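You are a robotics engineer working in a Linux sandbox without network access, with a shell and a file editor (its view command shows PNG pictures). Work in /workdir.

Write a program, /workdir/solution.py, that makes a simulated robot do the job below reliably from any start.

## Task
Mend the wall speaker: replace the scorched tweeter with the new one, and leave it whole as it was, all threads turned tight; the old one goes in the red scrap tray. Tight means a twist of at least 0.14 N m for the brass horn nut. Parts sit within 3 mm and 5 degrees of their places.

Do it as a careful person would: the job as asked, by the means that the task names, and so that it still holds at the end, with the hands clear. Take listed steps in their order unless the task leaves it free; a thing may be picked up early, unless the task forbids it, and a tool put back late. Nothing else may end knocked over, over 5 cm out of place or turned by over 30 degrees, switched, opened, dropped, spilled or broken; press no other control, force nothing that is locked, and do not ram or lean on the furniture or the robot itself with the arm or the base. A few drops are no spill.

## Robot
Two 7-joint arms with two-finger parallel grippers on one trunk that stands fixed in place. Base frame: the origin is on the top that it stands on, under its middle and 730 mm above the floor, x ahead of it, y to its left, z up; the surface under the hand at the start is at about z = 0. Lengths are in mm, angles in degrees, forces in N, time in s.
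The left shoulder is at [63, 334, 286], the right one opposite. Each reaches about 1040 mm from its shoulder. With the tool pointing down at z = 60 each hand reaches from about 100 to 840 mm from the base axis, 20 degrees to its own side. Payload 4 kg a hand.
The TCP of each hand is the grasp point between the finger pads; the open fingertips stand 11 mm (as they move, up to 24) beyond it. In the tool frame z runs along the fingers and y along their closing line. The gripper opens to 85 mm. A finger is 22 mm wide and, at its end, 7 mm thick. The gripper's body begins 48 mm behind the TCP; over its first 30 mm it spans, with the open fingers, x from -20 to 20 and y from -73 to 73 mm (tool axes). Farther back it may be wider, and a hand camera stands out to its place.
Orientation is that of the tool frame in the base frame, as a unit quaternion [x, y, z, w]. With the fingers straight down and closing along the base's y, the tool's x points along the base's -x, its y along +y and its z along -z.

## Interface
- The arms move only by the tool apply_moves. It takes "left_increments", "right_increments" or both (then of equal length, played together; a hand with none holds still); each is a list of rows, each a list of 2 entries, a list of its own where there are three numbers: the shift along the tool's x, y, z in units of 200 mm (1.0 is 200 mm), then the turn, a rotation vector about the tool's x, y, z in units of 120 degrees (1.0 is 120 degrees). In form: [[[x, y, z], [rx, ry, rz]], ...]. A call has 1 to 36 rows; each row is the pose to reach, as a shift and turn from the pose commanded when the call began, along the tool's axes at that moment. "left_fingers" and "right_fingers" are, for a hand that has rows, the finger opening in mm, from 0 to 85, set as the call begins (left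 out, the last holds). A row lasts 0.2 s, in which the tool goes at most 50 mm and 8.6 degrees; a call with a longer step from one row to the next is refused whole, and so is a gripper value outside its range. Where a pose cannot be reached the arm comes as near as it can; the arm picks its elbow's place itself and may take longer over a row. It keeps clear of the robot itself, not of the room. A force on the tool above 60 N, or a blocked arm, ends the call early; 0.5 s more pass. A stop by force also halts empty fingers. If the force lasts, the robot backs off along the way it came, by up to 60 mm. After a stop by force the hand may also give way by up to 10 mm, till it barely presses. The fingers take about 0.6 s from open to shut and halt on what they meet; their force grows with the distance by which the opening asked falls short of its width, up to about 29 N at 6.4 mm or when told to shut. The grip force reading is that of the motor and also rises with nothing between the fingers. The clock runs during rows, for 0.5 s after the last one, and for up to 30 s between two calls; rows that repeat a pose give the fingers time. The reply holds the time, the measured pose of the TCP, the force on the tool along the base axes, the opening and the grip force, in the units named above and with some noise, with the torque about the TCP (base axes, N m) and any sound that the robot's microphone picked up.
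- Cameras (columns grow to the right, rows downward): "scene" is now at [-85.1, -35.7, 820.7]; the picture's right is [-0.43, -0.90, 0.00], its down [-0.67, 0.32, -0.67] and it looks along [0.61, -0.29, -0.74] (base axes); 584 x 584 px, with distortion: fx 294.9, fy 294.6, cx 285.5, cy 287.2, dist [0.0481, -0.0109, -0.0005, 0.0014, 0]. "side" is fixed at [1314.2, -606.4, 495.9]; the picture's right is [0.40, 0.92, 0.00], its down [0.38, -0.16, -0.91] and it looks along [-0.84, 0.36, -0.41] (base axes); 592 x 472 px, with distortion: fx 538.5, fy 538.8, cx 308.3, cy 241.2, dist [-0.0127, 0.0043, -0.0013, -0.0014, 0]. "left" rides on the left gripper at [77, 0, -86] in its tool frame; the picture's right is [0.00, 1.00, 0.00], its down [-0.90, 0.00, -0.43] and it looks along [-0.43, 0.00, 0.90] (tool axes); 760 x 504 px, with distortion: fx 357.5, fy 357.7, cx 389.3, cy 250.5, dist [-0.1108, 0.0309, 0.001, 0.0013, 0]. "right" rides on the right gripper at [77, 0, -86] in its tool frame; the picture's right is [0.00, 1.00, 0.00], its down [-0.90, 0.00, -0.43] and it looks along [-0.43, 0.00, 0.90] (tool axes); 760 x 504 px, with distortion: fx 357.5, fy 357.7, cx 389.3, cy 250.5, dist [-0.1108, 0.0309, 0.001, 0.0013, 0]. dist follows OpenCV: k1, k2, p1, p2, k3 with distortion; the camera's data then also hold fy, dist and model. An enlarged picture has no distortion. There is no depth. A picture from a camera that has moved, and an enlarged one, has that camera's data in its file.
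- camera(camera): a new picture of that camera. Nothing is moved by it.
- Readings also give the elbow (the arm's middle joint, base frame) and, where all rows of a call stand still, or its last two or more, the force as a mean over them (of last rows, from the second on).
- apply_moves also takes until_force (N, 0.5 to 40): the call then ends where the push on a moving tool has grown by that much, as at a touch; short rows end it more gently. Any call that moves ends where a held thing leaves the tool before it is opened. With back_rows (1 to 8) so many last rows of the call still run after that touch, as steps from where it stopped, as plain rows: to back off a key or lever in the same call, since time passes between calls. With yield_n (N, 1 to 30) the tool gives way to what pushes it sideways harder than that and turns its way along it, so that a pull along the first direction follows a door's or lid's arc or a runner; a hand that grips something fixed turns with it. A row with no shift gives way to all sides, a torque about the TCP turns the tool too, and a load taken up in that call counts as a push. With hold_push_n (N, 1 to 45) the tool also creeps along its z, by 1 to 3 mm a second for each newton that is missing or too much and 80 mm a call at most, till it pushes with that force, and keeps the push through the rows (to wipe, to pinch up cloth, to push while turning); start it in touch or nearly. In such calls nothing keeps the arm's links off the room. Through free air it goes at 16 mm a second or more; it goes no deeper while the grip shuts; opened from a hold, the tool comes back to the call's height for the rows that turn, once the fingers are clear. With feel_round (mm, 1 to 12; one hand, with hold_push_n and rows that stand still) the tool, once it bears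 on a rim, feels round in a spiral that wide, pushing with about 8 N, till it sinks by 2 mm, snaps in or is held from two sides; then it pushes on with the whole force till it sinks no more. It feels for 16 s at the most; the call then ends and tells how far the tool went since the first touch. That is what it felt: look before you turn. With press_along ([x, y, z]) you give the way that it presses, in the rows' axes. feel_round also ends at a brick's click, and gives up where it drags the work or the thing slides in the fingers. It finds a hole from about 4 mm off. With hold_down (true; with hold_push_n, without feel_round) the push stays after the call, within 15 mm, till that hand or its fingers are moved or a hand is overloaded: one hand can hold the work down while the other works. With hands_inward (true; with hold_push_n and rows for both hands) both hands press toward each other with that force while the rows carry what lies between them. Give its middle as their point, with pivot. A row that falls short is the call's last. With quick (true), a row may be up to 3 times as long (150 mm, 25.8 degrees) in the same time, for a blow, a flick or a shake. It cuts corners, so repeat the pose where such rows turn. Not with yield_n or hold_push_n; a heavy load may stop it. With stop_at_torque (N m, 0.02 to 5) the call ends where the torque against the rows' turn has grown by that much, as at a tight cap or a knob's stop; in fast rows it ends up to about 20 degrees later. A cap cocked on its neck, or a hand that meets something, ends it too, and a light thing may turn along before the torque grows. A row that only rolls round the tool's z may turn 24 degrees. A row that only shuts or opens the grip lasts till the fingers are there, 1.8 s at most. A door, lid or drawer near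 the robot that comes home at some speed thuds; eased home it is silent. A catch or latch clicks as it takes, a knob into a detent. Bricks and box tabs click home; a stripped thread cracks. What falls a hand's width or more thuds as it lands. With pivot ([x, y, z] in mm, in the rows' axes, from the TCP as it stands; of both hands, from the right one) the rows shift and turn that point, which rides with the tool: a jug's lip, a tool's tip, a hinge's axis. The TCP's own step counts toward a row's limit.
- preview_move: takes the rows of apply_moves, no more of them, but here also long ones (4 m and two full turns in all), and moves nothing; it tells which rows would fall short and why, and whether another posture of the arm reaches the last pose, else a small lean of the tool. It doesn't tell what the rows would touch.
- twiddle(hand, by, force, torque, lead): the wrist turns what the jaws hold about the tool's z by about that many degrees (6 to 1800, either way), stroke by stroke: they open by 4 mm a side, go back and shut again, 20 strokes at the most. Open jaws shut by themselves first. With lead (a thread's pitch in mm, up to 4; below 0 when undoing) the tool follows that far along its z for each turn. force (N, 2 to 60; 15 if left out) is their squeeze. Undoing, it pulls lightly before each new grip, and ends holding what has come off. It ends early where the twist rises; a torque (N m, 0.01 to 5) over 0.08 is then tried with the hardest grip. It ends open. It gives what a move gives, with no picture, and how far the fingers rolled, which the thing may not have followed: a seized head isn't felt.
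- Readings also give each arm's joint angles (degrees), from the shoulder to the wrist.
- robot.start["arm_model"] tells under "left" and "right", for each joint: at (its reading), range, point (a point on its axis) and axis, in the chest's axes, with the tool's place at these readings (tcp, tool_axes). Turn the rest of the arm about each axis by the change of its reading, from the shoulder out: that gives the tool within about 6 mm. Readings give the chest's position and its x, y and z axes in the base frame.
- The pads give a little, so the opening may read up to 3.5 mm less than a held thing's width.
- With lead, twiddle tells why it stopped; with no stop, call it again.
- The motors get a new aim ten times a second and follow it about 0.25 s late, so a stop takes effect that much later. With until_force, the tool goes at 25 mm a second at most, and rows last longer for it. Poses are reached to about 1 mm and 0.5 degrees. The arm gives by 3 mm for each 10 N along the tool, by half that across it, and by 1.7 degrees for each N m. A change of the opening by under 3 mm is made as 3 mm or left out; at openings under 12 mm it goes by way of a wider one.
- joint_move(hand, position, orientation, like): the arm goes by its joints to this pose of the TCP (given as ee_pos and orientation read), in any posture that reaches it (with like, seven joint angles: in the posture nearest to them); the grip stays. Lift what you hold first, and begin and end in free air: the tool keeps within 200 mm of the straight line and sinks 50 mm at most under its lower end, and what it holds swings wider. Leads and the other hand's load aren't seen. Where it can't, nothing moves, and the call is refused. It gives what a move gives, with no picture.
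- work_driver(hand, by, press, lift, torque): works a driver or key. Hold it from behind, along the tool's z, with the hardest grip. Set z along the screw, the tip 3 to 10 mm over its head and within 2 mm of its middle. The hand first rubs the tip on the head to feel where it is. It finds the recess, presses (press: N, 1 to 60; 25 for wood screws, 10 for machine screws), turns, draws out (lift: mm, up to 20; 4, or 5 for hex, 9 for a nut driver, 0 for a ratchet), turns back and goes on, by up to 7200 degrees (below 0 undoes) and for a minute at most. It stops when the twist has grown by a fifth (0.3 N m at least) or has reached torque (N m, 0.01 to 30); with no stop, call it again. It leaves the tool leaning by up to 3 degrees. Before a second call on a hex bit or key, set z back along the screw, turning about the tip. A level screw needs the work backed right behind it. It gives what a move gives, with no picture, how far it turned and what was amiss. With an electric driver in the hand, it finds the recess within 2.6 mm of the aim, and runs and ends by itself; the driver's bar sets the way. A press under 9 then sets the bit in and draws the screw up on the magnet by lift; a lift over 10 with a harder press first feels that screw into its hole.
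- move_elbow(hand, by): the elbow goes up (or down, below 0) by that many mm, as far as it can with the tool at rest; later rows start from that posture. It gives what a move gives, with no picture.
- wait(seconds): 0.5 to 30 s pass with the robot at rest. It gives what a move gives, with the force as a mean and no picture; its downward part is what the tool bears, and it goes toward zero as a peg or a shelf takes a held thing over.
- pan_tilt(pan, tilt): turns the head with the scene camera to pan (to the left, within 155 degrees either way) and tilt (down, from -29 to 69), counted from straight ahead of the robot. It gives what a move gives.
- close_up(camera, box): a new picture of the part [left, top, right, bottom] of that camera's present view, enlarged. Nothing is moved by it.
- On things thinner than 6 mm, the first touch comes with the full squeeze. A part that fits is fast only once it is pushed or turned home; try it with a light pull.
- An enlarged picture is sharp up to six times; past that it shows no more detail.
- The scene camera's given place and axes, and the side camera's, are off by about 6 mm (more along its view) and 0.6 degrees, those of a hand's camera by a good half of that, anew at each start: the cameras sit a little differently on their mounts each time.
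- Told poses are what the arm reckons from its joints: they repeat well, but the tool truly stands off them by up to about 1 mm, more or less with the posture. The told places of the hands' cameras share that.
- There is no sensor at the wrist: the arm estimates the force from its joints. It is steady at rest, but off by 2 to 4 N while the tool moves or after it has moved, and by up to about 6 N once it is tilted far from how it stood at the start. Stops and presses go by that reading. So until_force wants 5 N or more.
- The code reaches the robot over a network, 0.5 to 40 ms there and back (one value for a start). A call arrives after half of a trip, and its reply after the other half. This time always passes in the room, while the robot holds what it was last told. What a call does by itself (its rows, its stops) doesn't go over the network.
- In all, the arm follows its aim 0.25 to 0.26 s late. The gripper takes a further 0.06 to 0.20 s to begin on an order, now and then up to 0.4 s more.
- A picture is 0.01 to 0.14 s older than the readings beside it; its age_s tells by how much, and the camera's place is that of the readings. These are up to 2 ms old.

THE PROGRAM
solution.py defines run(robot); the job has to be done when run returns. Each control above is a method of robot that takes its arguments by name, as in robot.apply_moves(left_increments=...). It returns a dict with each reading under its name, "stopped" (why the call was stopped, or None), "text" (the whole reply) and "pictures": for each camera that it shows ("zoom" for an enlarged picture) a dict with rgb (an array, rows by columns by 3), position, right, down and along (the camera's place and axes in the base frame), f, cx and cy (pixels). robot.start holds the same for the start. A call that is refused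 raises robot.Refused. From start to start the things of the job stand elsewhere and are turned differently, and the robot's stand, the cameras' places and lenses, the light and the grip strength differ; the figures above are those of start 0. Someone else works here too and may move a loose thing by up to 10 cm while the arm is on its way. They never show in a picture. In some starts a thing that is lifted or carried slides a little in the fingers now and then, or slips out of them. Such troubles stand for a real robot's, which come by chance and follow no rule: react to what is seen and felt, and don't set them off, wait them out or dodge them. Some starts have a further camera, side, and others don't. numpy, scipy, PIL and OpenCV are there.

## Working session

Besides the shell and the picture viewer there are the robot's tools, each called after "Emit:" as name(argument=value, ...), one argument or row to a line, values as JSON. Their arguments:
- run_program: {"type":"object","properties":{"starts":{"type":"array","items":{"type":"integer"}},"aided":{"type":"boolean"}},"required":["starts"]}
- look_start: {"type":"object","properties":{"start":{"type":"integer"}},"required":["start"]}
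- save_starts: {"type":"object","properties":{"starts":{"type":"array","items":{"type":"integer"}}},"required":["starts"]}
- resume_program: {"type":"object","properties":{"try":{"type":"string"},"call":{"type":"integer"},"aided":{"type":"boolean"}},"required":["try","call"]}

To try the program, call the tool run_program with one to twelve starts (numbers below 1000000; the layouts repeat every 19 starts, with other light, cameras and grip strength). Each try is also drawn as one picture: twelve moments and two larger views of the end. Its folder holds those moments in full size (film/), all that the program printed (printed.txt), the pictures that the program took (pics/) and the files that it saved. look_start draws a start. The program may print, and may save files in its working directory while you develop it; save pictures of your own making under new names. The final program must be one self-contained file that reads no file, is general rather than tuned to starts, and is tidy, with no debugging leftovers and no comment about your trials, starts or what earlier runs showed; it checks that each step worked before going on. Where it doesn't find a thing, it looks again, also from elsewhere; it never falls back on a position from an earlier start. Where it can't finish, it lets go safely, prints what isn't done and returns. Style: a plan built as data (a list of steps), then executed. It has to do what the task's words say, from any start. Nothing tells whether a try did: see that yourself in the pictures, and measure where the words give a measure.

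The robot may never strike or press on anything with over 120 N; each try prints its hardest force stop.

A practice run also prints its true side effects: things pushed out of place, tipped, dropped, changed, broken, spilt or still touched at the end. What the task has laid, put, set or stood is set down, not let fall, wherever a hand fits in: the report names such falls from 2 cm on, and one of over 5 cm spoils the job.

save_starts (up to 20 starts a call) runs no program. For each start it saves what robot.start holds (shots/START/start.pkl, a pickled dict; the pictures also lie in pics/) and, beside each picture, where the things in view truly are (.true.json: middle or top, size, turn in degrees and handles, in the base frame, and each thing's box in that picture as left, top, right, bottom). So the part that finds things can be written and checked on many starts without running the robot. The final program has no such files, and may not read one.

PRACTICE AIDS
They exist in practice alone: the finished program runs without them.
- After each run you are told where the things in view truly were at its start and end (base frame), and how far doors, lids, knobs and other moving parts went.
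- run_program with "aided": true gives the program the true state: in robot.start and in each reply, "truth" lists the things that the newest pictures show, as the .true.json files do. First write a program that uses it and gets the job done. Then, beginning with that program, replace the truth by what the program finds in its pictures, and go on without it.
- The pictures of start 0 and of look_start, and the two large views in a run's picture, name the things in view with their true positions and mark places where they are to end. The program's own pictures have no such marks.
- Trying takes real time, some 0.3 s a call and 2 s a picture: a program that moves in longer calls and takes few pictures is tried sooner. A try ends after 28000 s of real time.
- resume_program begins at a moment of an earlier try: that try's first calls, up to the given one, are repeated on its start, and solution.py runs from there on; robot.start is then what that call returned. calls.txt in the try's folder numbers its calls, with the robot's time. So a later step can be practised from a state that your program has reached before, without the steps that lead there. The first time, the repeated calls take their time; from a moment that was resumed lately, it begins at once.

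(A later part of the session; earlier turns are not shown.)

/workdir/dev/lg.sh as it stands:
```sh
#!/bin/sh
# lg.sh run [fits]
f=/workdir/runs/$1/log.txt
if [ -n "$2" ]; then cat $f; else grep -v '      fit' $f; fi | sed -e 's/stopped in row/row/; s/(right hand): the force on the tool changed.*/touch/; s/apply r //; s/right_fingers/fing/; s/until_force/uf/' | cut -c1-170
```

Emit:
run_program(
  starts=[105,110,104,109,101,102,103,107,112,113,116,117],
)

```text
start 105: the program ran to its end; ended at 1381 s after 407 calls; force stops 0; side effects: none; picture: runs/032_start105/film.png
truly, at the start (base frame, mm): new tweeter middle [837.0, -633.0, 29.0], turned -57.0 degrees; tweeter spacer ring middle [615.0, -406.0, 88.0], turned 135.0 degrees; horn plate middle [615.0, -406.0, 90.0], turned 135.0 degrees; brass horn nut middle [649.0, -372.0, 110.0], turned 135.0 degrees; brass horn nut middle [581.0, -440.0, 110.0], turned 135.0 degrees; tweeter guard middle [615.0, -406.0, 98.0], turned 135.0 degrees; scorched tweeter middle [615.0, -406.0, 73.0], turned 135.0 degrees; horn scrap top [408.0, -271.0, 14.0], turned 135.0 degrees; speaker leaflet middle [466.0, -595.0, 173.0], turned 135.0 degrees; repair work board middle [581.0, -479.0, 20.0], turned 135.0 degrees; red scrap tray middle [408.0, -271.0, 25.0], turned 135.0 degrees; wall speaker middle [663.0, -454.0, 61.0], turned 135.0 degrees
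truly, at the end (base frame, mm): new tweeter middle [615.0, -406.0, 73.0], turned -42.0 degrees; tweeter spacer ring middle [614.0, -406.0, 88.0], turned 125.0 degrees; horn plate middle [614.0, -407.0, 90.0], turned 135.0 degrees; brass horn nut middle [648.0, -372.0, 110.0], turned 10.0 degrees; brass horn nut middle [580.0, -440.0, 110.0], turned 65.0 degrees; tweeter guard middle [614.0, -406.0, 98.0], turned 135.0 degrees; scorched tweeter middle [410.0, -269.0, 33.0], turned 135.0 degrees; horn scrap top [408.0, -271.0, 14.0], turned 135.0 degrees; wall speaker middle [662.0, -454.0, 61.0], turned 135.0 degrees; speaker leaflet middle [466.0, -595.0, 173.0], turned 135.0 degrees; repair work board middle [581.0, -479.0, 20.0], turned 135.0 degrees; red scrap tray middle [408.0, -271.0, 25.0], turned 135.0 degrees; clip microphone box middle [444.0, 484.0, 16.0], turned 49.0 degrees
fit part new tweeter: the new tweeter has turned in the fingers
fit part horn plate: the part has slipped from the fingers
The speaker is mended.
real s 1005

start 110: the program ran to its end; ended at 1242 s after 349 calls; force stops 0; side effects: none; picture: runs/032_start110/film.png
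truly, at the start (base frame, mm): new tweeter middle [874.0, -676.0, 29.0], turned -164.0 degrees; tweeter spacer ring middle [615.0, -406.0, 88.0], turned 135.0 degrees; horn plate middle [615.0, -406.0, 90.0], turned 135.0 degrees; brass horn nut middle [649.0, -372.0, 110.0], turned 135.0 degrees; brass horn nut middle [581.0, -440.0, 110.0], turned 135.0 degrees; tweeter guard middle [615.0, -406.0, 98.0], turned 135.0 degrees; scorched tweeter middle [615.0, -406.0, 73.0], turned 135.0 degrees; horn scrap top [408.0, -271.0, 14.0], turned 135.0 degrees; speaker leaflet middle [463.0, -598.0, 173.0], turned 136.0 degrees; repair work board middle [581.0, -479.0, 20.0], turned 135.0 degrees; wall speaker middle [663.0, -454.0, 61.0], turned 135.0 degrees; red scrap tray middle [408.0, -271.0, 25.0], turned 135.0 degrees
truly, at the end (base frame, mm): new tweeter middle [614.0, -406.0, 73.0], turned -164.0 degrees; tweeter spacer ring middle [615.0, -406.0, 88.0], turned 135.0 degrees; horn plate middle [614.0, -405.0, 90.0], turned 135.0 degrees; brass horn nut middle [648.0, -372.0, 110.0], turned 7.0 degrees; brass horn nut middle [580.0, -440.0, 110.0], turned -3.0 degrees; tweeter guard middle [614.0, -406.0, 98.0], turned 135.0 degrees; scorched tweeter middle [411.0, -268.0, 33.0], turned 135.0 degrees; horn scrap top [408.0, -271.0, 14.0], turned 135.0 degrees; wall speaker middle [662.0, -454.0, 61.0], turned 135.0 degrees; speaker leaflet middle [463.0, -598.0, 173.0], turned 136.0 degrees; repair work board middle [581.0, -479.0, 20.0], turned 135.0 degrees; red scrap tray middle [408.0, -271.0, 25.0], turned 135.0 degrees; clip microphone box middle [444.0, 484.0, 16.0], turned 49.0 degrees
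The speaker is mended.
real s 903

start 104: the program ran to its end; ended at 1280 s after 360 calls; force stops 0; side effects: none; picture: runs/032_start104/film.png
truly, at the start (base frame, mm): new tweeter middle [834.0, -658.0, 29.0], turned -59.0 degrees; tweeter spacer ring middle [615.0, -406.0, 88.0], turned 135.0 degrees; horn plate middle [615.0, -406.0, 90.0], turned 135.0 degrees; brass horn nut middle [649.0, -372.0, 110.0], turned 135.0 degrees; brass horn nut middle [581.0, -440.0, 110.0], turned 135.0 degrees; tweeter guard middle [615.0, -406.0, 98.0], turned 135.0 degrees; scorched tweeter middle [615.0, -406.0, 73.0], turned 135.0 degrees; horn scrap top [408.0, -271.0, 14.0], turned 135.0 degrees; speaker leaflet middle [466.0, -595.0, 173.0], turned 135.0 degrees; repair work board middle [581.0, -479.0, 20.0], turned 135.0 degrees; red scrap tray middle [408.0, -271.0, 25.0], turned 135.0 degrees; wall speaker middle [663.0, -454.0, 61.0], turned 135.0 degrees
truly, at the end (base frame, mm): new tweeter middle [615.0, -406.0, 73.0], turned -59.0 degrees; tweeter spacer ring middle [615.0, -405.0, 88.0], turned 135.0 degrees; horn plate middle [614.0, -406.0, 90.0], turned 135.0 degrees; brass horn nut middle [648.0, -372.0, 110.0], turned 19.0 degrees; brass horn nut middle [580.0, -440.0, 110.0], turned 68.0 degrees; tweeter guard middle [614.0, -406.0, 98.0], turned 135.0 degrees; scorched tweeter middle [409.0, -269.0, 33.0], turned 135.0 degrees; horn scrap top [408.0, -271.0, 14.0], turned 135.0 degrees; wall speaker middle [662.0, -454.0, 61.0], turned 135.0 degrees; speaker leaflet middle [466.0, -595.0, 173.0], turned 135.0 degrees; repair work board middle [581.0, -479.0, 20.0], turned 135.0 degrees; red scrap tray middle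 [408.0, -271.0, 25.0], turned 135.0 degrees; clip microphone box middle [444.0, 484.0, 16.0], turned 49.0 degrees
The speaker is mended.
real s 906

start 109: the program ran to its end; ended at 1368 s after 465 calls; force stops 0; side effects: none; picture: runs/032_start109/film.png
truly, at the start (base frame, mm): new tweeter middle [887.0, -576.0, 29.0], turned 135.0 degrees; tweeter spacer ring middle [614.0, -407.0, 88.0], turned 135.0 degrees; horn plate middle [614.0, -407.0, 90.0], turned 135.0 degrees; brass horn nut middle [648.0, -373.0, 110.0], turned 135.0 degrees; brass horn nut middle [581.0, -441.0, 110.0], turned 135.0 degrees; tweeter guard middle [614.0, -407.0, 98.0], turned 135.0 degrees; scorched tweeter middle [614.0, -407.0, 73.0], turned 135.0 degrees; horn scrap top [408.0, -271.0, 14.0], turned 135.0 degrees; speaker leaflet middle [465.0, -595.0, 173.0], turned 135.0 degrees; repair work board middle [581.0, -479.0, 20.0], turned 135.0 degrees; red scrap tray middle [408.0, -271.0, 25.0], turned 135.0 degrees; wall speaker middle [663.0, -455.0, 61.0], turned 135.0 degrees
truly, at the end (base frame, mm): new tweeter middle [615.0, -406.0, 73.0], turned 136.0 degrees; tweeter spacer ring middle [614.0, -407.0, 88.0], turned 143.0 degrees; horn plate middle [614.0, -408.0, 90.0], turned 135.0 degrees; brass horn nut middle [648.0, -372.0, 110.0], turned 14.0 degrees; brass horn nut middle [580.0, -440.0, 110.0], turned 90.0 degrees; tweeter guard middle [614.0, -406.0, 98.0], turned 135.0 degrees; scorched tweeter middle [410.0, -269.0, 33.0], turned 135.0 degrees; horn scrap top [408.0, -271.0, 14.0], turned 135.0 degrees; wall speaker middle [662.0, -454.0, 61.0], turned 135.0 degrees; speaker leaflet middle [466.0, -595.0, 173.0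], turned 135.0 degrees; repair work board middle [581.0, -479.0, 20.0], turned 135.0 degrees; red scrap tray middle [408.0, -271.0, 25.0], turned 135.0 degrees; clip microphone box middle [444.0, 484.0, 16.0], turned 49.0 degrees
fit part guard: the guard does not go in
The speaker is mended.
real s 978

start 101: the program ran to its end; ended at 1581 s after 546 calls; force stops 0; side effects: none; picture: runs/032_start101/film.png
truly, at the start (base frame, mm): new tweeter middle [926.0, -561.0, 29.0], turned 151.0 degrees; tweeter spacer ring middle [614.0, -407.0, 88.0], turned 135.0 degrees; horn plate middle [614.0, -407.0, 90.0], turned 135.0 degrees; brass horn nut middle [648.0, -373.0, 110.0], turned 135.0 degrees; brass horn nut middle [581.0, -441.0, 110.0], turned 135.0 degrees; tweeter guard middle [614.0, -407.0, 98.0], turned 135.0 degrees; scorched tweeter middle [614.0, -407.0, 73.0], turned 135.0 degrees; horn scrap top [408.0, -271.0, 14.0], turned 135.0 degrees; speaker leaflet middle [465.0, -595.0, 173.0], turned 135.0 degrees; repair work board middle [581.0, -479.0, 20.0], turned 135.0 degrees; red scrap tray middle [408.0, -271.0, 25.0], turned 135.0 degrees; wall speaker middle [663.0, -455.0, 61.0], turned 135.0 degrees
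truly, at the end (base frame, mm): new tweeter middle [613.0, -390.0, 73.0], turned 135.0 degrees; tweeter spacer ring middle [614.0, -391.0, 88.0], turned 58.0 degrees; horn plate middle [615.0, -390.0, 90.0], turned 135.0 degrees; brass horn nut middle [662.0, -235.0, 19.0], turned -65.0 degrees; brass horn nut middle [648.0, -357.0, 110.0], turned -32.0 degrees; tweeter guard middle [468.0, -120.0, 47.0], turned 135.0 degrees; scorched tweeter middle [605.0, -248.0, 39.0], turned 21.0 degrees; horn scrap top [597.0, -274.0, 70.0], turned -81.0 degrees; red scrap tray middle [595.0, -264.0, 70.0], turned -81.0 degrees; wall speaker middle [661.0, -439.0, 61.0], turned 134.0 degrees; clip microphone box middle [444.0, 484.0, 16.0], turned 49.0 degrees
bring near new tweeter: the part has slipped from the fingers
screw on first nut: the part has slipped from the fingers
screw on second nut: the part has slipped from the fingers
screw on second nut: the part has slipped from the fingers
screw on second nut: the part has slipped from the fingers
screw on second nut: the hand did not arrive: out of reach
screw on second nut: the hand did not arrive: out of reach
Not done: screw on second nut; fit part guard; withdraw
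real s 1243

start 102: the program ran to its end; ended at 1403 s after 470 calls; force stops 0; side effects: none; picture: runs/032_start102/film.png
truly, at the start (base frame, mm): new tweeter middle [926.0, -563.0, 29.0], turned 63.0 degrees; tweeter spacer ring middle [615.0, -406.0, 88.0], turned 135.0 degrees; horn plate middle [615.0, -406.0, 90.0], turned 135.0 degrees; brass horn nut middle [649.0, -372.0, 110.0], turned 135.0 degrees; brass horn nut middle [581.0, -440.0, 110.0], turned 135.0 degrees; tweeter guard middle [615.0, -406.0, 98.0], turned 135.0 degrees; scorched tweeter middle [615.0, -406.0, 73.0], turned 135.0 degrees; horn scrap top [408.0, -271.0, 14.0], turned 135.0 degrees; speaker leaflet middle [466.0, -595.0, 173.0], turned 135.0 degrees; repair work board middle [581.0, -479.0, 20.0], turned 135.0 degrees; red scrap tray middle [408.0, -271.0, 25.0], turned 135.0 degrees; wall speaker middle [663.0, -454.0, 61.0], turned 135.0 degrees
truly, at the end (base frame, mm): new tweeter middle [614.0, -406.0, 73.0], turned -12.0 degrees; tweeter spacer ring middle [615.0, -406.0, 88.0], turned 135.0 degrees; horn plate middle [615.0, -407.0, 90.0], turned 135.0 degrees; brass horn nut middle [649.0, -372.0, 110.0], turned 81.0 degrees; brass horn nut middle [581.0, -440.0, 110.0], turned 64.0 degrees; tweeter guard middle [615.0, -406.0, 98.0], turned 135.0 degrees; scorched tweeter middle [411.0, -269.0, 33.0], turned 135.0 degrees; horn scrap top [408.0, -271.0, 14.0], turned 135.0 degrees; wall speaker middle [663.0, -454.0, 61.0], turned 135.0 degrees; speaker leaflet middle [466.0, -595.0, 173.0], turned 135.0 degrees; repair work board middle [581.0, -479.0, 20.0], turned 135.0 degrees; red scrap tray middle [408.0, -271.0, 25.0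], turned 135.0 degrees; clip microphone box middle [444.0, 484.0, 16.0], turned 49.0 degrees
fit part guard: the guard does not go in
The speaker is mended.
real s 999

start 103: the program ran to its end; ended at 1248 s after 349 calls; force stops 0; side effects: none; picture: runs/032_start103/film.png
truly, at the start (base frame, mm): new tweeter middle [780.0, -658.0, 29.0], turned 15.0 degrees; tweeter spacer ring middle [615.0, -406.0, 88.0], turned 135.0 degrees; horn plate middle [615.0, -406.0, 90.0], turned 135.0 degrees; brass horn nut middle [649.0, -372.0, 110.0], turned 135.0 degrees; brass horn nut middle [581.0, -440.0, 110.0], turned 135.0 degrees; tweeter guard middle [615.0, -406.0, 98.0], turned 135.0 degrees; scorched tweeter middle [615.0, -406.0, 73.0], turned 135.0 degrees; horn scrap top [408.0, -271.0, 14.0], turned 135.0 degrees; speaker leaflet middle [466.0, -595.0, 173.0], turned 135.0 degrees; repair work board middle [581.0, -479.0, 20.0], turned 135.0 degrees; wall speaker middle [663.0, -454.0, 61.0], turned 135.0 degrees; red scrap tray middle [408.0, -271.0, 25.0], turned 135.0 degrees
truly, at the end (base frame, mm): new tweeter middle [614.0, -405.0, 73.0], turned -31.0 degrees; tweeter spacer ring middle [615.0, -405.0, 88.0], turned 135.0 degrees; horn plate middle [615.0, -406.0, 90.0], turned 135.0 degrees; brass horn nut middle [648.0, -372.0, 110.0], turned 14.0 degrees; brass horn nut middle [580.0, -440.0, 110.0], turned 13.0 degrees; tweeter guard middle [614.0, -406.0, 98.0], turned 135.0 degrees; scorched tweeter middle [409.0, -269.0, 33.0], turned 135.0 degrees; horn scrap top [408.0, -271.0, 14.0], turned 135.0 degrees; wall speaker middle [662.0, -454.0, 61.0], turned 135.0 degrees; speaker leaflet middle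 [466.0, -595.0, 173.0], turned 135.0 degrees; repair work board middle [581.0, -479.0, 20.0], turned 135.0 degrees; red scrap tray middle [408.0, -271.0, 25.0], turned 135.0 degrees; clip microphone box middle [444.0, 484.0, 16.0], turned 49.0 degrees
The speaker is mended.
real s 884

start 107: the program ran to its end; ended at 1285 s after 356 calls; force stops 0; side effects: none; picture: runs/032_start107/film.png
truly, at the start (base frame, mm): new tweeter middle [800.0, -575.0, 29.0], turned 91.0 degrees; tweeter spacer ring middle [615.0, -406.0, 88.0], turned 135.0 degrees; horn plate middle [615.0, -406.0, 90.0], turned 135.0 degrees; brass horn nut middle [649.0, -372.0, 110.0], turned 135.0 degrees; brass horn nut middle [581.0, -440.0, 110.0], turned 135.0 degrees; tweeter guard middle [615.0, -406.0, 98.0], turned 135.0 degrees; scorched tweeter middle [615.0, -406.0, 73.0], turned 135.0 degrees; horn scrap top [408.0, -271.0, 14.0], turned 135.0 degrees; speaker leaflet middle [466.0, -595.0, 173.0], turned 135.0 degrees; red scrap tray middle [408.0, -271.0, 25.0], turned 135.0 degrees; repair work board middle [581.0, -479.0, 20.0], turned 135.0 degrees; wall speaker middle [663.0, -454.0, 61.0], turned 135.0 degrees
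truly, at the end (base frame, mm): new tweeter middle [615.0, -407.0, 73.0], turned 31.0 degrees; tweeter spacer ring middle [615.0, -406.0, 88.0], turned 44.0 degrees; horn plate middle [615.0, -407.0, 90.0], turned 135.0 degrees; brass horn nut middle [648.0, -372.0, 110.0], turned 68.0 degrees; brass horn nut middle [581.0, -440.0, 110.0], turned -32.0 degrees; tweeter guard middle [614.0, -406.0, 98.0], turned 135.0 degrees; scorched tweeter middle [409.0, -270.0, 33.0], turned 135.0 degrees; horn scrap top [408.0, -271.0, 14.0], turned 135.0 degrees; wall speaker middle [663.0, -454.0, 61.0], turned 135.0 degrees; speaker leaflet middle [466.0, -595.0, 173.0], turned 135.0 degrees; repair work board middle [581.0, -479.0, 20.0], turned 135.0 degrees; red scrap tray middle [408.0, -271.0, 25.0], turned 135.0 degrees; clip microphone box middle [444.0, 484.0, 16.0], turned 49.0 degrees
The speaker is mended.
real s 922

start 112: the program ran to its end; ended at 1358 s after 400 calls; force stops 0; side effects: none; picture: runs/032_start112/film.png
truly, at the start (base frame, mm): new tweeter middle [912.0, -542.0, 29.0], turned 126.0 degrees; tweeter spacer ring middle [650.0, -442.0, 88.0], turned 135.0 degrees; horn plate middle [650.0, -442.0, 90.0], turned 135.0 degrees; brass horn nut middle [684.0, -408.0, 110.0], turned 135.0 degrees; brass horn nut middle [616.0, -476.0, 110.0], turned 135.0 degrees; tweeter guard middle [650.0, -442.0, 98.0], turned 135.0 degrees; scorched tweeter middle [650.0, -442.0, 73.0], turned 135.0 degrees; horn scrap top [443.0, -306.0, 14.0], turned 135.0 degrees; speaker leaflet middle [501.0, -630.0, 173.0], turned 135.0 degrees; repair work board middle [617.0, -515.0, 20.0], turned 135.0 degrees; red scrap tray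 middle [443.0, -306.0, 25.0], turned 135.0 degrees
truly, at the end (base frame, mm): new tweeter middle [650.0, -441.0, 73.0], turned 111.0 degrees; tweeter spacer ring middle [650.0, -442.0, 88.0], turned 135.0 degrees; horn plate middle [650.0, -442.0, 90.0], turned 135.0 degrees; brass horn nut middle [683.0, -408.0, 110.0], turned 69.0 degrees; brass horn nut middle [616.0, -476.0, 110.0], turned 68.0 degrees; tweeter guard middle [650.0, -442.0, 98.0], turned 135.0 degrees; scorched tweeter middle [446.0, -304.0, 33.0], turned 135.0 degrees; horn scrap top [443.0, -306.0, 14.0], turned 135.0 degrees; wall speaker middle [698.0, -490.0, 61.0], turned 135.0 degrees; speaker leaflet middle [501.0, -630.0, 173.0], turned 135.0 degrees; repair work board middle [617.0, -515.0, 20.0], turned 135.0 degrees; red scrap tray middle [443.0, -306.0, 25.0], turned 135.0 degrees; clip microphone box middle [479.0, 448.0, 16.0], turned 49.0 degrees; direct box middle [409.0, 505.0, 18.0], turned 42.0 degrees
The speaker is mended.
real s 1008

start 113: the program ran to its end; ended at 1269 s after 369 calls; force stops 0; side effects: none; picture: runs/032_start113/film.png
truly, at the start (base frame, mm): new tweeter middle [822.0, -671.0, 29.0], turned 153.0 degrees; tweeter spacer ring middle [614.0, -407.0, 88.0], turned 135.0 degrees; horn plate middle [614.0, -407.0, 90.0], turned 135.0 degrees; brass horn nut middle [648.0, -373.0, 110.0], turned 135.0 degrees; brass horn nut middle [581.0, -441.0, 110.0], turned 135.0 degrees; tweeter guard middle [614.0, -407.0, 98.0], turned 135.0 degrees; scorched tweeter middle [614.0, -407.0, 73.0], turned 135.0 degrees; horn scrap top [408.0, -271.0, 14.0], turned 135.0 degrees; speaker leaflet middle [465.0, -595.0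, 173.0], turned 135.0 degrees; repair work board middle [581.0, -479.0, 20.0], turned 135.0 degrees; red scrap tray middle [408.0, -271.0, 25.0], turned 135.0 degrees; wall speaker middle [663.0, -455.0, 61.0], turned 135.0 degrees
truly, at the end (base frame, mm): new tweeter middle [614.0, -407.0, 73.0], turned 153.0 degrees; tweeter spacer ring middle [614.0, -407.0, 88.0], turned 134.0 degrees; horn plate middle [614.0, -407.0, 90.0], turned 136.0 degrees; brass horn nut middle [648.0, -373.0, 110.0], turned 18.0 degrees; brass horn nut middle [580.0, -441.0, 110.0], turned -179.0 degrees; tweeter guard middle [614.0, -407.0, 98.0], turned 135.0 degrees; scorched tweeter middle [409.0, -270.0, 33.0], turned 135.0 degrees; horn scrap top [408.0, -271.0, 14.0], turned 135.0 degrees; wall speaker middle [662.0, -455.0, 61.0], turned 135.0 degrees; speaker leaflet middle [465.0, -595.0, 173.0], turned 135.0 degrees; repair work board middle [581.0, -479.0, 20.0], turned 135.0 degrees; red scrap tray middle [408.0, -271.0, 25.0], turned 135.0 degrees
The speaker is mended.
real s 912

start 116: the program ran to its end; ended at 1279 s after 354 calls; force stops 0; side effects: none; picture: runs/032_start116/film.png
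truly, at the start (base frame, mm): new tweeter middle [910.0, -657.0, 29.0], turned 5.0 degrees; tweeter spacer ring middle [615.0, -406.0, 88.0], turned 135.0 degrees; horn plate middle [615.0, -406.0, 90.0], turned 135.0 degrees; brass horn nut middle [649.0, -372.0, 110.0], turned 135.0 degrees; brass horn nut middle [581.0, -440.0, 110.0], turned 135.0 degrees; tweeter guard middle [615.0, -406.0, 98.0], turned 135.0 degrees; scorched tweeter middle [615.0, -406.0, 73.0], turned 135.0 degrees; horn scrap top [408.0, -271.0, 14.0], turned 135.0 degrees; speaker leaflet middle [466.0, -595.0, 173.0], turned 135.0 degrees; repair work board middle [581.0, -479.0, 20.0], turned 135.0 degrees; wall speaker middle [663.0, -454.0, 61.0], turned 135.0 degrees; red scrap tray middle [408.0, -271.0, 25.0], turned 135.0 degrees
truly, at the end (base frame, mm): new tweeter middle [614.0, -407.0, 73.0], turned -55.0 degrees; tweeter spacer ring middle [614.0, -406.0, 88.0], turned 53.0 degrees; horn plate middle [615.0, -406.0, 90.0], turned 135.0 degrees; brass horn nut middle [648.0, -372.0, 110.0], turned 19.0 degrees; brass horn nut middle [580.0, -441.0, 110.0], turned 17.0 degrees; tweeter guard middle [614.0, -406.0, 98.0], turned 135.0 degrees; scorched tweeter middle [409.0, -270.0, 33.0], turned 135.0 degrees; horn scrap top [408.0, -271.0, 14.0], turned 135.0 degrees; wall speaker middle [662.0, -454.0, 61.0], turned 135.0 degrees; speaker leaflet middle [466.0, -595.0, 173.0], turned 135.0 degrees; repair work board middle [581.0, -479.0, 20.0], turned 135.0 degrees; red scrap tray middle [408.0, -271.0, 25.0], turned 135.0 degrees; clip microphone box middle [444.0, 484.0, 16.0], turned 49.0 degrees
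The speaker is mended.
real s 901

start 117: the program ran to its end; ended at 5 s after 6 calls; force stops 0; side effects: none; picture: runs/032_start117/film.png
truly, at the start (base frame, mm): new tweeter middle [764.0, -603.0, 29.0], turned 23.0 degrees; tweeter spacer ring middle [614.0, -407.0, 88.0], turned 135.0 degrees; horn plate middle [614.0, -407.0, 90.0], turned 135.0 degrees; brass horn nut middle [648.0, -373.0, 110.0], turned 135.0 degrees; brass horn nut middle [581.0, -441.0, 110.0], turned 135.0 degrees; tweeter guard middle [614.0, -407.0, 98.0], turned 135.0 degrees; scorched tweeter middle [614.0, -407.0, 73.0], turned 135.0 degrees; horn scrap top [408.0, -271.0, 14.0], turned 135.0 degrees; speaker leaflet middle [465.0, -595.0, 173.0], turned 135.0 degrees; repair work board middle [581.0, -479.0, 20.0], turned 135.0 degrees; red scrap tray middle [408.0, -271.0, 25.0], turned 135.0 degrees; wall speaker middle [663.0, -455.0, 61.0], turned 135.0 degrees
truly, at the end (base frame, mm): new tweeter middle [764.0, -603.0, 29.0], turned 23.0 degrees; tweeter spacer ring middle [614.0, -407.0, 88.0], turned 135.0 degrees; horn plate middle [614.0, -407.0, 90.0], turned 135.0 degrees; brass horn nut middle [648.0, -373.0, 110.0], turned 135.0 degrees; brass horn nut middle [581.0, -441.0, 110.0], turned 135.0 degrees; tweeter guard middle [614.0, -407.0, 98.0], turned 135.0 degrees; scorched tweeter middle [614.0, -407.0, 73.0], turned 135.0 degrees; horn scrap top [408.0, -271.0, 14.0], turned 135.0 degrees; speaker leaflet middle [465.0, -595.0, 173.0], turned 135.0 degrees; repair work board middle [581.0, -479.0, 20.0], turned 135.0 degrees; red scrap tray middle [408.0, -271.0, 25.0], turned 135.0 degrees; wall speaker middle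 [663.0, -455.0, 61.0], turned 135.0 degrees
Not done: the work mat is not to be seen
real s 3
```

View /workdir/runs/032_start101/film.png

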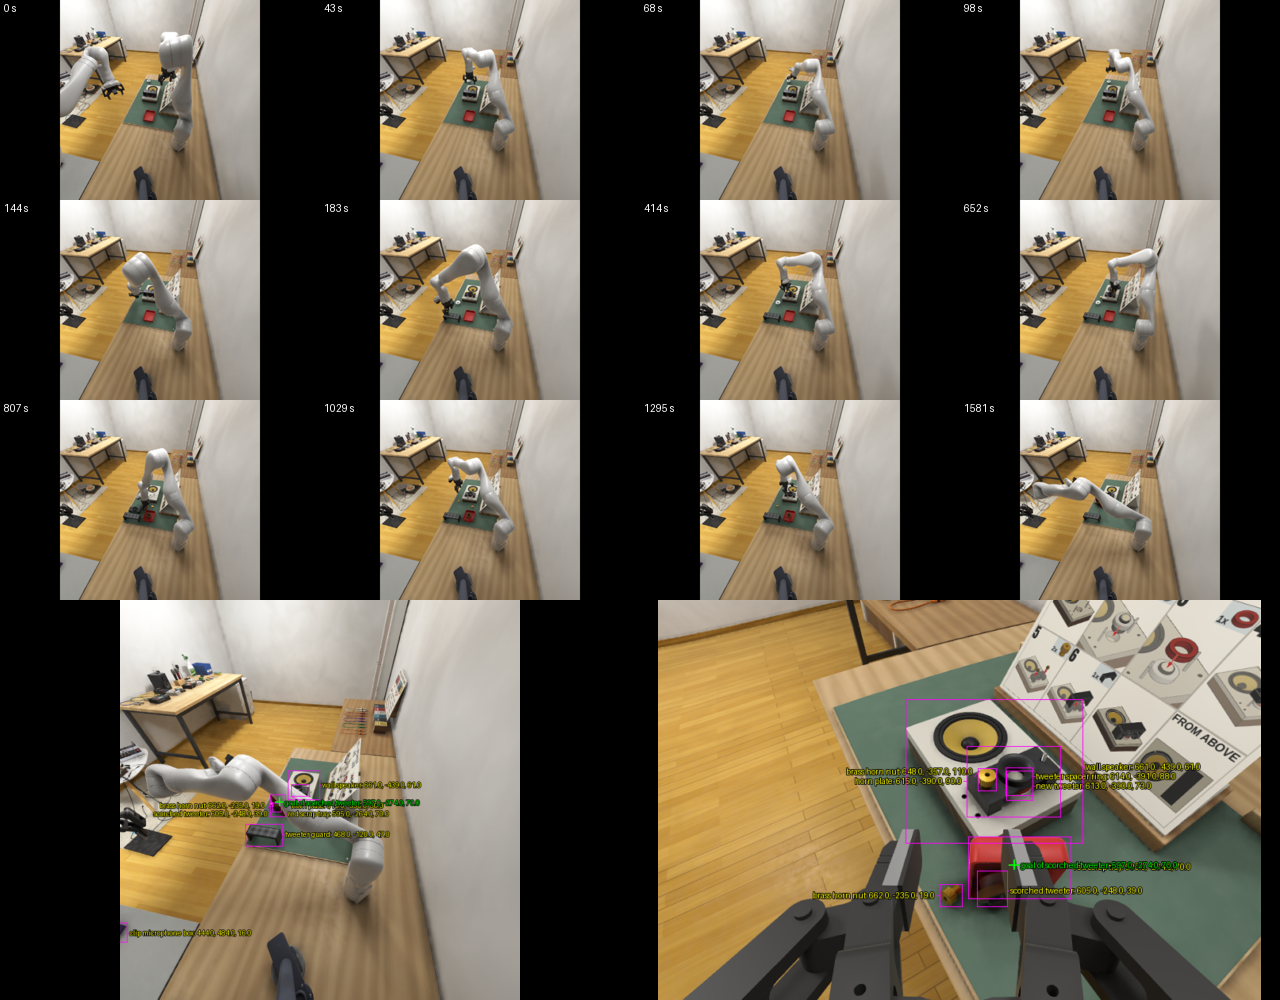

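```bash
cd /workdir; ls runs/032_start117 runs/032_start117/pics; sh dev/lg.sh 032_start101 | grep -n -e '===' -e '^!' -e '^>' | tail -80
```

```text
runs/032_start117:
calls.txt
film
film.png
fits.pkl
log.txt
pics
printed.txt
solution.py

runs/032_start117/pics:
000_left.json
000_left.png
000_right.json
000_right.png
000_scene.json
000_scene.png
000_side.json
000_side.png
002_scene.json
002_scene.png
004_scene.json
004_scene.png
006_scene.json
006_scene.png
497:> approach first nut
498:> search first nut
510:> best_grasp first nut
519:> close_on first nut
524:> lay_aside first nut
525:> free_spot first nut
527:> put
531:> check_grip
537:> let_go
541:> search first nut
553:> approach first nut
554:> best_grasp first nut
563:> close_on first nut
568:> free_spot first nut
570:> put
572:> check_grip
578:> let_go
582:> search first nut
597:> approach first nut
598:> best_grasp first nut
607:> close_on first nut
612:> insert first nut
616:> check_grip
635:> check_seated first nut
637:=== step 13 call 427
638:> screw_on second nut
639:> approach second nut
640:> best_grasp second nut
644:> approach second nut
645:> search second nut
655:> best_grasp second nut
666:> close_on second nut
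671:> insert second nut
673:!  insert Trouble('the part has slipped from the fingers')
674:!  screw_on Trouble('the part has slipped from the fingers')
675:> recover second nut
677:> let_go
683:=== step 13 call 456
684:> screw_on second nut
685:> approach second nut
686:> search second nut
696:> best_grasp second nut
705:> close_on second nut
710:> insert second nut
712:!  insert Trouble('the part has slipped from the fingers')
713:!  screw_on Trouble('the part has slipped from the fingers')
714:> recover second nut
716:> let_go
722:=== step 13 call 481
723:> screw_on second nut
724:> approach second nut
725:> search second nut
735:> best_grasp second nut
746:> close_on second nut
751:> lay_aside second nut
752:> free_spot second nut
754:> put
756:!  put Trouble('the part has slipped from the fingers')
757:!  lay_aside Trouble('the part has slipped from the fingers')
758:!  screw_on Trouble('the part has slipped from the fingers')
759:> recover second nut
761:> let_go
768:=== step 13 call 509
769:> screw_on second nut
770:> approach second nut
771:> search second nut
785:> best_grasp second nut
797:> close_on second nut
802:> lay_aside second nut
803:> free_spot second nut
805:> put
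809:!  put Trouble('the hand did not arrive: out of reach')
810:!  lay_aside Trouble('the hand did not arrive: out of reach')
811:!  screw_on Trouble('the hand did not arrive: out of reach')
812:> recover second nut
814:> free_spot second nut
816:> put
818:!  put Trouble('the hand did not arrive: out of reach')
819:!  recover Trouble('the hand did not arrive: out of reach')
823:> let_go
```

```bash
cd /workdir; sh dev/lg.sh 032_start101 | sed -n '637,830p' | grep -v PIC | cut -c1-150
```

```text
=== step 13 call 427
> screw_on second nut
> approach second nut
> best_grasp second nut
      pinch 0 [119.2 49.0 46.0 y-45.0 t0.0 0.0] 46 cpu 0.1
  c428 t1339 [118.5 48.5 146.5 y-44.7 t0.0 -0.2] o46.0 F [1.5, 1.4, 0.3] q3 -24 q5 15 q7 79 {'fing': 46.0}  
> approach second nut
> search second nut
  c430 t1342 [48.8 49.4 250.3 y-89.9 t0.4 0.0] o85.3 F [0.5, 3.6, 0.4] q3 -14 q5 6 q7 49 {'fing': 85.0}  
  c432 t1344 [189.3 49.6 249.8 y-89.8 t0.3 0.1] o85.3 F [0.5, 1.3, 1.8] q3 -17 q5 4 q7 37 {'fing': 85.0}  
  c434 t1350 [-70.4 -48.5 230.0 y-89.8 t0.3 -0.0] o85.3 F [0.9, 1.6, 0.1] q3 -11 q5 9 q7 50 {'fing': 85.0}  
  c436 t1352 [69.8 -48.5 230.4 y-89.8 t0.3 0.1] o85.3 F [1.3, 1.0, 0.2] q3 -13 q5 7 q7 39 {'fing': 85.0}  
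      found [0.0 -48.0 110.1 y13.7 t-0.2 1.7] tilt 2 low 98.2 cpu 7.2
> best_grasp second nut
      pinch 0 [0.3 -48.7 134.4 y-90.0 t-1.6 0.6] 46 cpu 0.1
  c438 t1357 [1.1 -51.2 233.7 y-90.0 t-1.8 0.6] o46.0 F [1.2, 1.4, 0.2] q3 -11 q5 9 q7 43 {'fing': 46.0}  
  c440 t1358 [0.8 -49.6 166.6 y-90.0 t-1.8 0.6] o46.0 F [3.1, 2.1, 0.8] q3 -11 q5 10 q7 42   
  c442 t1360 [1.3 -49.9 164.8 y-90.0 t-1.8 0.6] o46.0 F [2.9, 1.7, 1.1] q3 -11 q5 10 q7 42   
  c443 t1361 [-0.2 -49.1 164.3 y-90.0 t-1.8 0.6] o46.0 F [1.7, 3.0, 1.0] q3 -11 q5 10 q7 42   
  c444 t1362 [0.8 -49.0 164.3 y-90.0 t-1.8 0.6] o46.0 F [2.6, 3.1, 0.8] q3 -11 q5 10 q7 42   
  c445 t1365 [0.6 -48.6 134.0 y-90.0 t-1.8 0.6] o46.0 F [0.1, 0.4, -0.1] q3 -11 q5 10 q7 42 {'uf': 6}  
> close_on second nut
  c447 t1366 [0.5 -48.7 134.2 y-90.1 t-1.7 0.8] o21.2 F [0.2, 0.5, 1.0] q3 -11 q5 10 q7 42 {'fing': 0.0}  
     grip [ 0.23 -0.14 35.71] lean 0.2 seen [ 0.4  -0.18 35.91]
  c449 t1368 [0.9 -45.6 137.2 y-90.5 t-2.0 0.3] o20.8 F [-0.3, -1.6, -17.7] q3 -10 q5 10 q7 42 {'uf': 25}  
> insert second nut
  c450 t1369 [0.2 -48.2 189.7 y-89.8 t-1.5 0.5] o0.0 F [-0.7, -0.5, -0.6] q3 -11 q5 9 q7 43  STOP row 4 (right hand): the held thing left the tool; th
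!  insert Trouble('the part has slipped from the fingers')
!  screw_on Trouble('the part has slipped from the fingers')
> recover second nut
  c451 t1371 wait r [0.2 -48.4 189.7 y-89.8 t-1.5 0.4] o0.0 F [-0.9, -0.1, -0.5] q3 -11 q5 9 q7 43 {'seconds': 1}  
> let_go
  c452 t1372 [0.2 -48.4 189.6 y-89.8 t-1.5 0.4] o14.1 F [-0.9, -0.2, -0.7] q3 -11 q5 9 q7 43 {'fing': 14.0}  
  c453 t1373 [0.6 -49.4 219.9 y-89.8 t-1.4 0.4] o14.1 F [2.0, 2.5, -1.2] q3 -11 q5 9 q7 43   
  c454 t1375 [1.2 -49.9 265.3 y-89.8 t-1.5 0.4] o14.1 F [0.2, 0.1, 0.6] q3 -11 q5 9 q7 44   
  c455 t1376 [0.0 0.6 290.0 y-90.1 t0.2 0.1] o85.3 F [1.7, 0.1, -0.9] q3 -12 q5 7 q7 48 {'fing': 85.0}  
=== step 13 call 456
> screw_on second nut
> approach second nut
> search second nut
  c457 t1378 [-75.7 -37.9 250.4 y-89.9 t0.2 0.1] o85.3 F [1.2, 3.2, -0.2] q3 -10 q5 8 q7 49 {'fing': 85.0}  
  c459 t1380 [64.2 -37.9 249.8 y-89.9 t0.2 0.1] o85.3 F [2.8, 1.9, -0.7] q3 -12 q5 7 q7 38 {'fing': 85.0}  
  c461 t1387 [-69.7 -46.8 230.5 y-89.9 t0.2 0.1] o85.3 F [0.7, 3.2, -0.1] q3 -10 q5 8 q7 48 {'fing': 85.0}  
  c463 t1389 [70.4 -46.6 230.8 y-89.9 t0.2 0.1] o85.3 F [1.9, 2.9, 0.5] q3 -12 q5 7 q7 37 {'fing': 85.0}  
      found [-0.2 -47.5 110.5 y166.0 t0.6 -1.9] tilt 2 low 98.5 cpu 10.0
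> best_grasp second nut
      pinch 0 [-0.1 -48.4 134.8 y-90.0 t-2.0 0.2] 46 cpu 0.2
  c465 t1394 [0.1 -51.5 234.8 y-90.3 t-1.8 0.2] o46.0 F [0.5, 2.0, 0.5] q3 -10 q5 8 q7 41 {'fing': 46.0}  
  c467 t1396 [-0.0 -49.6 166.5 y-90.3 t-1.8 0.1] o46.0 F [1.2, 1.5, 1.5] q3 -10 q5 9 q7 41   
  c469 t1397 [0.5 -49.7 164.6 y-90.3 t-1.8 0.1] o46.0 F [2.2, 1.0, 2.2] q3 -10 q5 9 q7 41   
  c470 t1400 [-0.0 -47.6 134.3 y-90.3 t-1.9 0.2] o46.0 F [2.4, 1.7, 1.5] q3 -10 q5 9 q7 40 {'uf': 6}  
> close_on second nut
  c472 t1401 [-0.1 -48.2 134.9 y-90.3 t-1.8 0.1] o20.8 F [2.7, 1.3, 0.9] q3 -10 q5 9 q7 40 {'fing': 0.0}  
     grip [ 0.37 -0.15 35.93] lean 0.4 seen [ 0.43 -0.17 36.41]
  c474 t1403 [-0.2 -46.2 137.7 y-90.3 t-2.3 -0.2] o20.8 F [1.3, -0.2, -18.1] q3 -10 q5 9 q7 40 {'uf': 25}  
> insert second nut
  c475 t1405 [-2.3 -55.2 209.7 y-89.8 t-0.4 1.7] o0.0 F [0.4, 2.9, -2.7] q3 -10 q5 9 q7 41  STOP row 4 (right hand): the held thing left the tool; the
!  insert Trouble('the part has slipped from the fingers')
!  screw_on Trouble('the part has slipped from the fingers')
> recover second nut
  c476 t1406 wait r [-2.7 -54.6 209.9 y-89.9 t-0.4 1.8] o0.0 F [1.5, 2.2, 1.1] q3 -10 q5 9 q7 41 {'seconds': 1}  
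> let_go
  c477 t1407 [-2.7 -54.6 209.8 y-89.9 t-0.4 1.8] o14.1 F [1.6, 2.1, 1.0] q3 -10 q5 9 q7 41 {'fing': 14.0}  
  c478 t1409 [-1.9 -54.2 240.2 y-89.9 t-0.4 1.8] o14.1 F [1.6, 0.8, 0.4] q3 -10 q5 8 q7 42   
  c479 t1410 [0.1 -55.0 284.8 y-89.9 t-0.4 1.8] o14.1 F [-0.1, 1.6, 0.5] q3 -10 q5 8 q7 42   
  c480 t1411 [0.1 0.6 290.3 y-89.8 t0.1 0.0] o85.3 F [1.5, 3.3, 0.6] q3 -11 q5 6 q7 47 {'fing': 85.0}  
=== step 13 call 481
> screw_on second nut
> approach second nut
> search second nut
  c482 t1413 [-78.1 -53.0 249.8 y-90.0 t0.1 -0.1] o85.3 F [0.7, 0.7, 1.1] q3 -9 q5 7 q7 48 {'fing': 85.0}  
  c484 t1415 [62.1 -52.4 250.3 y-90.0 t0.1 0.0] o85.3 F [-0.5, 2.3, -0.4] q3 -11 q5 6 q7 37 {'fing': 85.0}  
  c486 t1421 [62.0 -99.8 139.5 y-90.0 t0.1 0.0] o85.3 F [1.1, 0.0, -0.4] q3 -10 q5 8 q7 33 {'fing': 85.0}  
  c488 t1423 [202.3 -99.2 139.9 y-90.0 t0.1 0.0] o85.3 F [1.4, 2.0, -0.1] q3 -11 q5 7 q7 20 {'fing': 85.0}  
      found [130.7 -100.7 20.3 y179.6 t0.0 89.8] tilt 90 low 9.9 cpu 10.5
> best_grasp second nut
      pinch 0 [130.8 -87.3 37.0 y89.6 t-29.8 -0.0] 46 cpu 0.2
  c490 t1430 [202.0 -99.4 210.6 y-90.0 t0.1 0.0] o85.3 F [0.5, 2.9, 2.2] q3 -11 q5 6 q7 21   
  c491 t1437 joint r [130.9 -36.9 209.8 y89.5 t-29.7 0.2] o85.3 F [0.9, 1.6, -0.5] q3 1 q5 -40 q7 -98   
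  c492 t1438 [130.9 -37.1 123.6 y89.5 t-29.7 0.2] o46.0 F [1.5, 1.2, 1.2] q3 -7 q5 -54 q7 -80 {'fing': 46.0}  
  c494 t1440 [130.0 -72.1 64.7 y89.5 t-29.7 0.2] o46.0 F [-0.3, 2.4, 0.0] q3 -14 q5 -62 q7 -72   
  c496 t1441 [130.3 -73.3 63.1 y89.5 t-29.7 0.2] o46.0 F [1.1, 1.7, 0.5] q3 -15 q5 -62 q7 -72   
  c497 t1444 [129.8 -88.8 37.2 y89.5 t-29.7 0.2] o46.0 F [1.0, 0.8, 0.8] q3 -19 q5 -65 q7 -68 {'uf': 6}  
> close_on second nut
  c499 t1445 [129.8 -88.6 37.3 y89.5 t-29.7 0.2] o19.9 F [1.0, 1.0, 0.4] q3 -19 q5 -65 q7 -68 {'fing': 0.0}  
     grip [-13.21  -0.06  27.45] lean 60.1 seen [-22.39  -0.82  35.34]
  c501 t1449 [130.0 -88.2 49.5 y89.5 t-29.7 0.2] o19.9 F [0.8, 2.0, 0.1] q3 -16 q5 -63 q7 -71 {'uf': 25}  
> lay_aside second nut
> free_spot second nut
      [85.2 -133.0 10.0 y-120.0 t0.0 0.0] tool [100.2 -141.4 35.1 y149.1 t60.1 -0.4] cpu 9.3
> put
  c502 t1460 [130.4 -88.4 211.4 y89.5 t-29.7 -0.0] o0.0 F [0.9, 0.5, 1.0] q3 7 q5 -41 q7 -103  STOP row 9 (right hand): the held thing left the tool; 
!  put Trouble('the part has slipped from the fingers')
!  lay_aside Trouble('the part has slipped from the fingers')
!  screw_on Trouble('the part has slipped from the fingers')
> recover second nut
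  c503 t1462 wait r [130.4 -88.4 211.4 y89.4 t-29.8 0.1] o0.0 F [0.9, 0.5, 1.0] q3 7 q5 -41 q7 -103 {'seconds': 1}  
> let_go
  c504 t1463 [130.4 -88.4 211.4 y89.4 t-29.8 0.1] o14.1 F [0.8, 0.4, 1.1] q3 7 q5 -41 q7 -103 {'fing': 14.0}  
  c505 t1464 [130.4 -73.2 237.0 y89.3 t-29.9 0.1] o14.1 F [0.6, 0.5, 0.6] q3 9 q5 -39 q7 -105   
  c506 t1466 [130.8 -51.5 276.7 y89.4 t-29.9 0.0] o14.1 F [1.2, 1.0, 1.0] q3 10 q5 -35 q7 -107   
  c507 t1474 joint r [0.2 0.1 289.9 y-90.1 t0.3 -0.0] o14.1 F [0.1, 1.2, 0.3] q3 0 q5 0 q7 50   
  c508 t1476 [-0.2 -0.2 289.7 y-90.1 t-0.3 0.0] o85.3 F [0.5, 0.9, -0.2] q3 0 q5 0 q7 50 {'fing': 85.0}  
=== step 13 call 509
> screw_on second nut
> approach second nut
> search second nut
  c510 t1478 [60.5 -101.9 250.0 y-90.1 t-0.3 0.0] o85.3 F [0.8, 0.5, 0.7] q3 0 q5 0 q7 38 {'fing': 85.0}  
  c512 t1480 [200.3 -101.0 249.9 y-90.1 t-0.1 0.1] o85.3 F [-0.6, 3.5, -0.8] q3 -2 q5 1 q7 25 {'fing': 85.0}  
  c514 t1483 [-69.8 57.6 233.0 y-90.1 t-0.3 0.0] o85.3 F [1.5, 1.8, -0.2] q3 0 q5 0 q7 59 {'fing': 85.0}  
  c516 t1484 [70.0 57.7 233.6 y-90.1 t-0.3 0.0] o85.3 F [1.5, 1.7, -0.2] q3 0 q5 0 q7 50 {'fing': 85.0}  
  c518 t1496 [167.2 2.8 140.1 y-90.1 t-0.3 0.0] o85.3 F [0.9, 0.4, 2.0] q3 -1 q5 1 q7 35 {'fing': 85.0}  
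  c520 t1498 [306.7 2.4 139.9 y-90.1 t-0.3 0.0] o85.3 F [-0.4, 1.1, 0.6] q3 -3 q5 2 q7 17 {'fing': 85.0}  
      found [237.1 2.3 20.1 y109.6 t-0.0 -89.7] tilt 90 low 9.7 cpu 18.3
> best_grasp second nut
      pinch 0 [230.9 -4.6 40.5 y-168.9 t-28.5 15.0] 46 cpu 0.5
  c522 t1508 [306.7 2.2 209.6 y-90.1 t-0.1 -0.0] o85.3 F [0.9, 2.1, 0.5] q3 -4 q5 1 q7 18   
  c523 t1511 joint r [191.9 -42.3 209.9 y-169.0 t-28.4 15.2] o85.3 F [2.8, 3.0, -1.2] q3 0 q5 -6 q7 -39   
  c524 t1513 [192.1 -42.4 124.0 y-169.0 t-28.4 15.2] o46.0 F [2.1, 2.2, 1.2] q3 0 q5 -6 q7 -37 {'fing': 46.0}  
  c526 t1514 [219.0 -17.2 67.5 y-168.5 t-28.6 15.2] o46.0 F [3.2, 1.8, 1.7] q3 0 q5 -6 q7 -37   
  c528 t1516 [219.4 -15.8 66.0 y-169.4 t-28.4 15.1] o46.0 F [3.5, 2.0, 0.3] q3 0 q5 -6 q7 -37   
  c529 t1518 [223.9 -11.5 55.9 y-169.6 t-28.5 15.2] o46.0 F [3.5, 2.5, 2.0] q3 0 q5 -6 q7 -37 {'uf': 6} STOP row 7 touch
  c530 t1520 [231.2 -4.8 40.2 y-169.3 t-28.5 14.8] o46.0 F [2.7, 1.5, 1.6] q3 0 q5 -7 q7 -36 {'uf': 6}  
> close_on second nut
  c532 t1525 [230.5 -4.9 41.7 y-169.0 t-28.4 14.7] o22.9 F [4.7, 2.0, 3.5] q3 0 q5 -6 q7 -36 {'fing': 0.0}  
     grip [-7.19 -0.19 29.42] lean 60.3 seen [-5.95 -0.99 24.03]
  c534 t1529 [231.5 -4.7 52.9 y-168.8 t-28.5 14.4] o22.9 F [1.4, -0.9, -1.5] q3 0 q5 -6 q7 -36 {'uf': 25}  
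> lay_aside second nut
> free_spot second nut
      [75.2 -123.2 10.0 y-120.0 t0.0 0.0] tool [94.3 -134.1 30.8 y151.4 t60.3 0.6] cpu 22.4
> put
  c535 t1554 [231.4 -4.8 245.5 y-169.0 t-28.5 14.5] o22.9 F [2.5, 2.3, -3.2] q3 0 q5 -7 q7 -39   
  c536 t1559 joint r [94.5 -134.0 244.1 y151.1 t60.4 0.5] o22.9 F [-1.5, 2.5, -3.3] q3 0 q5 54 q7 -120   
  c537 t1562 [91.8 -135.3 73.3 y150.8 t62.0 0.6] o22.9 F [-8.0, 0.2, 30.6] q3 0 q5 55 q7 -133   
!  put Trouble('the hand did not arrive: out of reach')
!  lay_aside Trouble('the hand did not arrive: out of reach')
!  screw_on Trouble('the hand did not arrive: out of reach')
> recover second nut
  c538 t1564 wait r [91.8 -135.3 73.1 y150.9 t62.1 0.7] o22.9 F [-8.0, 0.0, 30.3] q3 0 q5 55 q7 -133 {'seconds': 1}  
> free_spot second nut
      [75.2 -123.2 10.0 y-120.0 t0.0 0.0] tool [94.3 -134.1 30.8 y151.4 t60.3 0.6] cpu 6.5
> put
  c539 t1571 [91.9 -135.6 72.3 y150.4 t62.0 0.3] o22.9 F [-4.0, 1.4, 53.9] q3 0 q5 55 q7 -134   
!  put Trouble('the hand did not arrive: out of reach')
!  recover Trouble('the hand did not arrive: out of reach')
  c540 t1573 wait r [91.8 -135.7 71.9 y150.6 t61.9 0.3] o22.9 F [-4.3, 1.1, 53.5] q3 0 q5 55 q7 -134 {'seconds': 1}  
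  c541 t1574 [91.7 -136.0 71.6 y150.7 t62.1 0.5] o22.9 F [-1.1, 2.8, 3.7] q3 1 q5 54 q7 -133 {'uf': 5} STOP row 4 touch
  c542 t1575 [91.7 -136.1 71.6 y151.0 t62.2 0.7] o22.9 F [0.1, 2.7, 2.3] q3 1 q5 54 q7 -133 {'uf': 5} STOP row 3 touch
> let_go
  c543 t1576 [91.8 -136.4 72.6 y150.8 t62.3 0.6] o36.3 F [2.0, 1.6, 3.5] q3 1 q5 54 q7 -133 {'fing': 37.0}  
  c544 t1578 [115.0 -149.5 86.0 y150.6 t62.2 0.5] o36.8 F [-0.6, 1.8, -1.2] q3 1 q5 53 q7 -132   
  c545 t1579 [148.9 -168.8 106.4 y150.7 t62.2 0.6] o36.8 F [-2.2, -0.3, 1.6] q3 1 q5 51 q7 -129   
  c546 t1581 [150.2 -169.0 280.0 y150.7 t62.0 0.4] o36.8 F [0.4, -0.4, -0.3] q3 2 q5 53 q7 -115   
```

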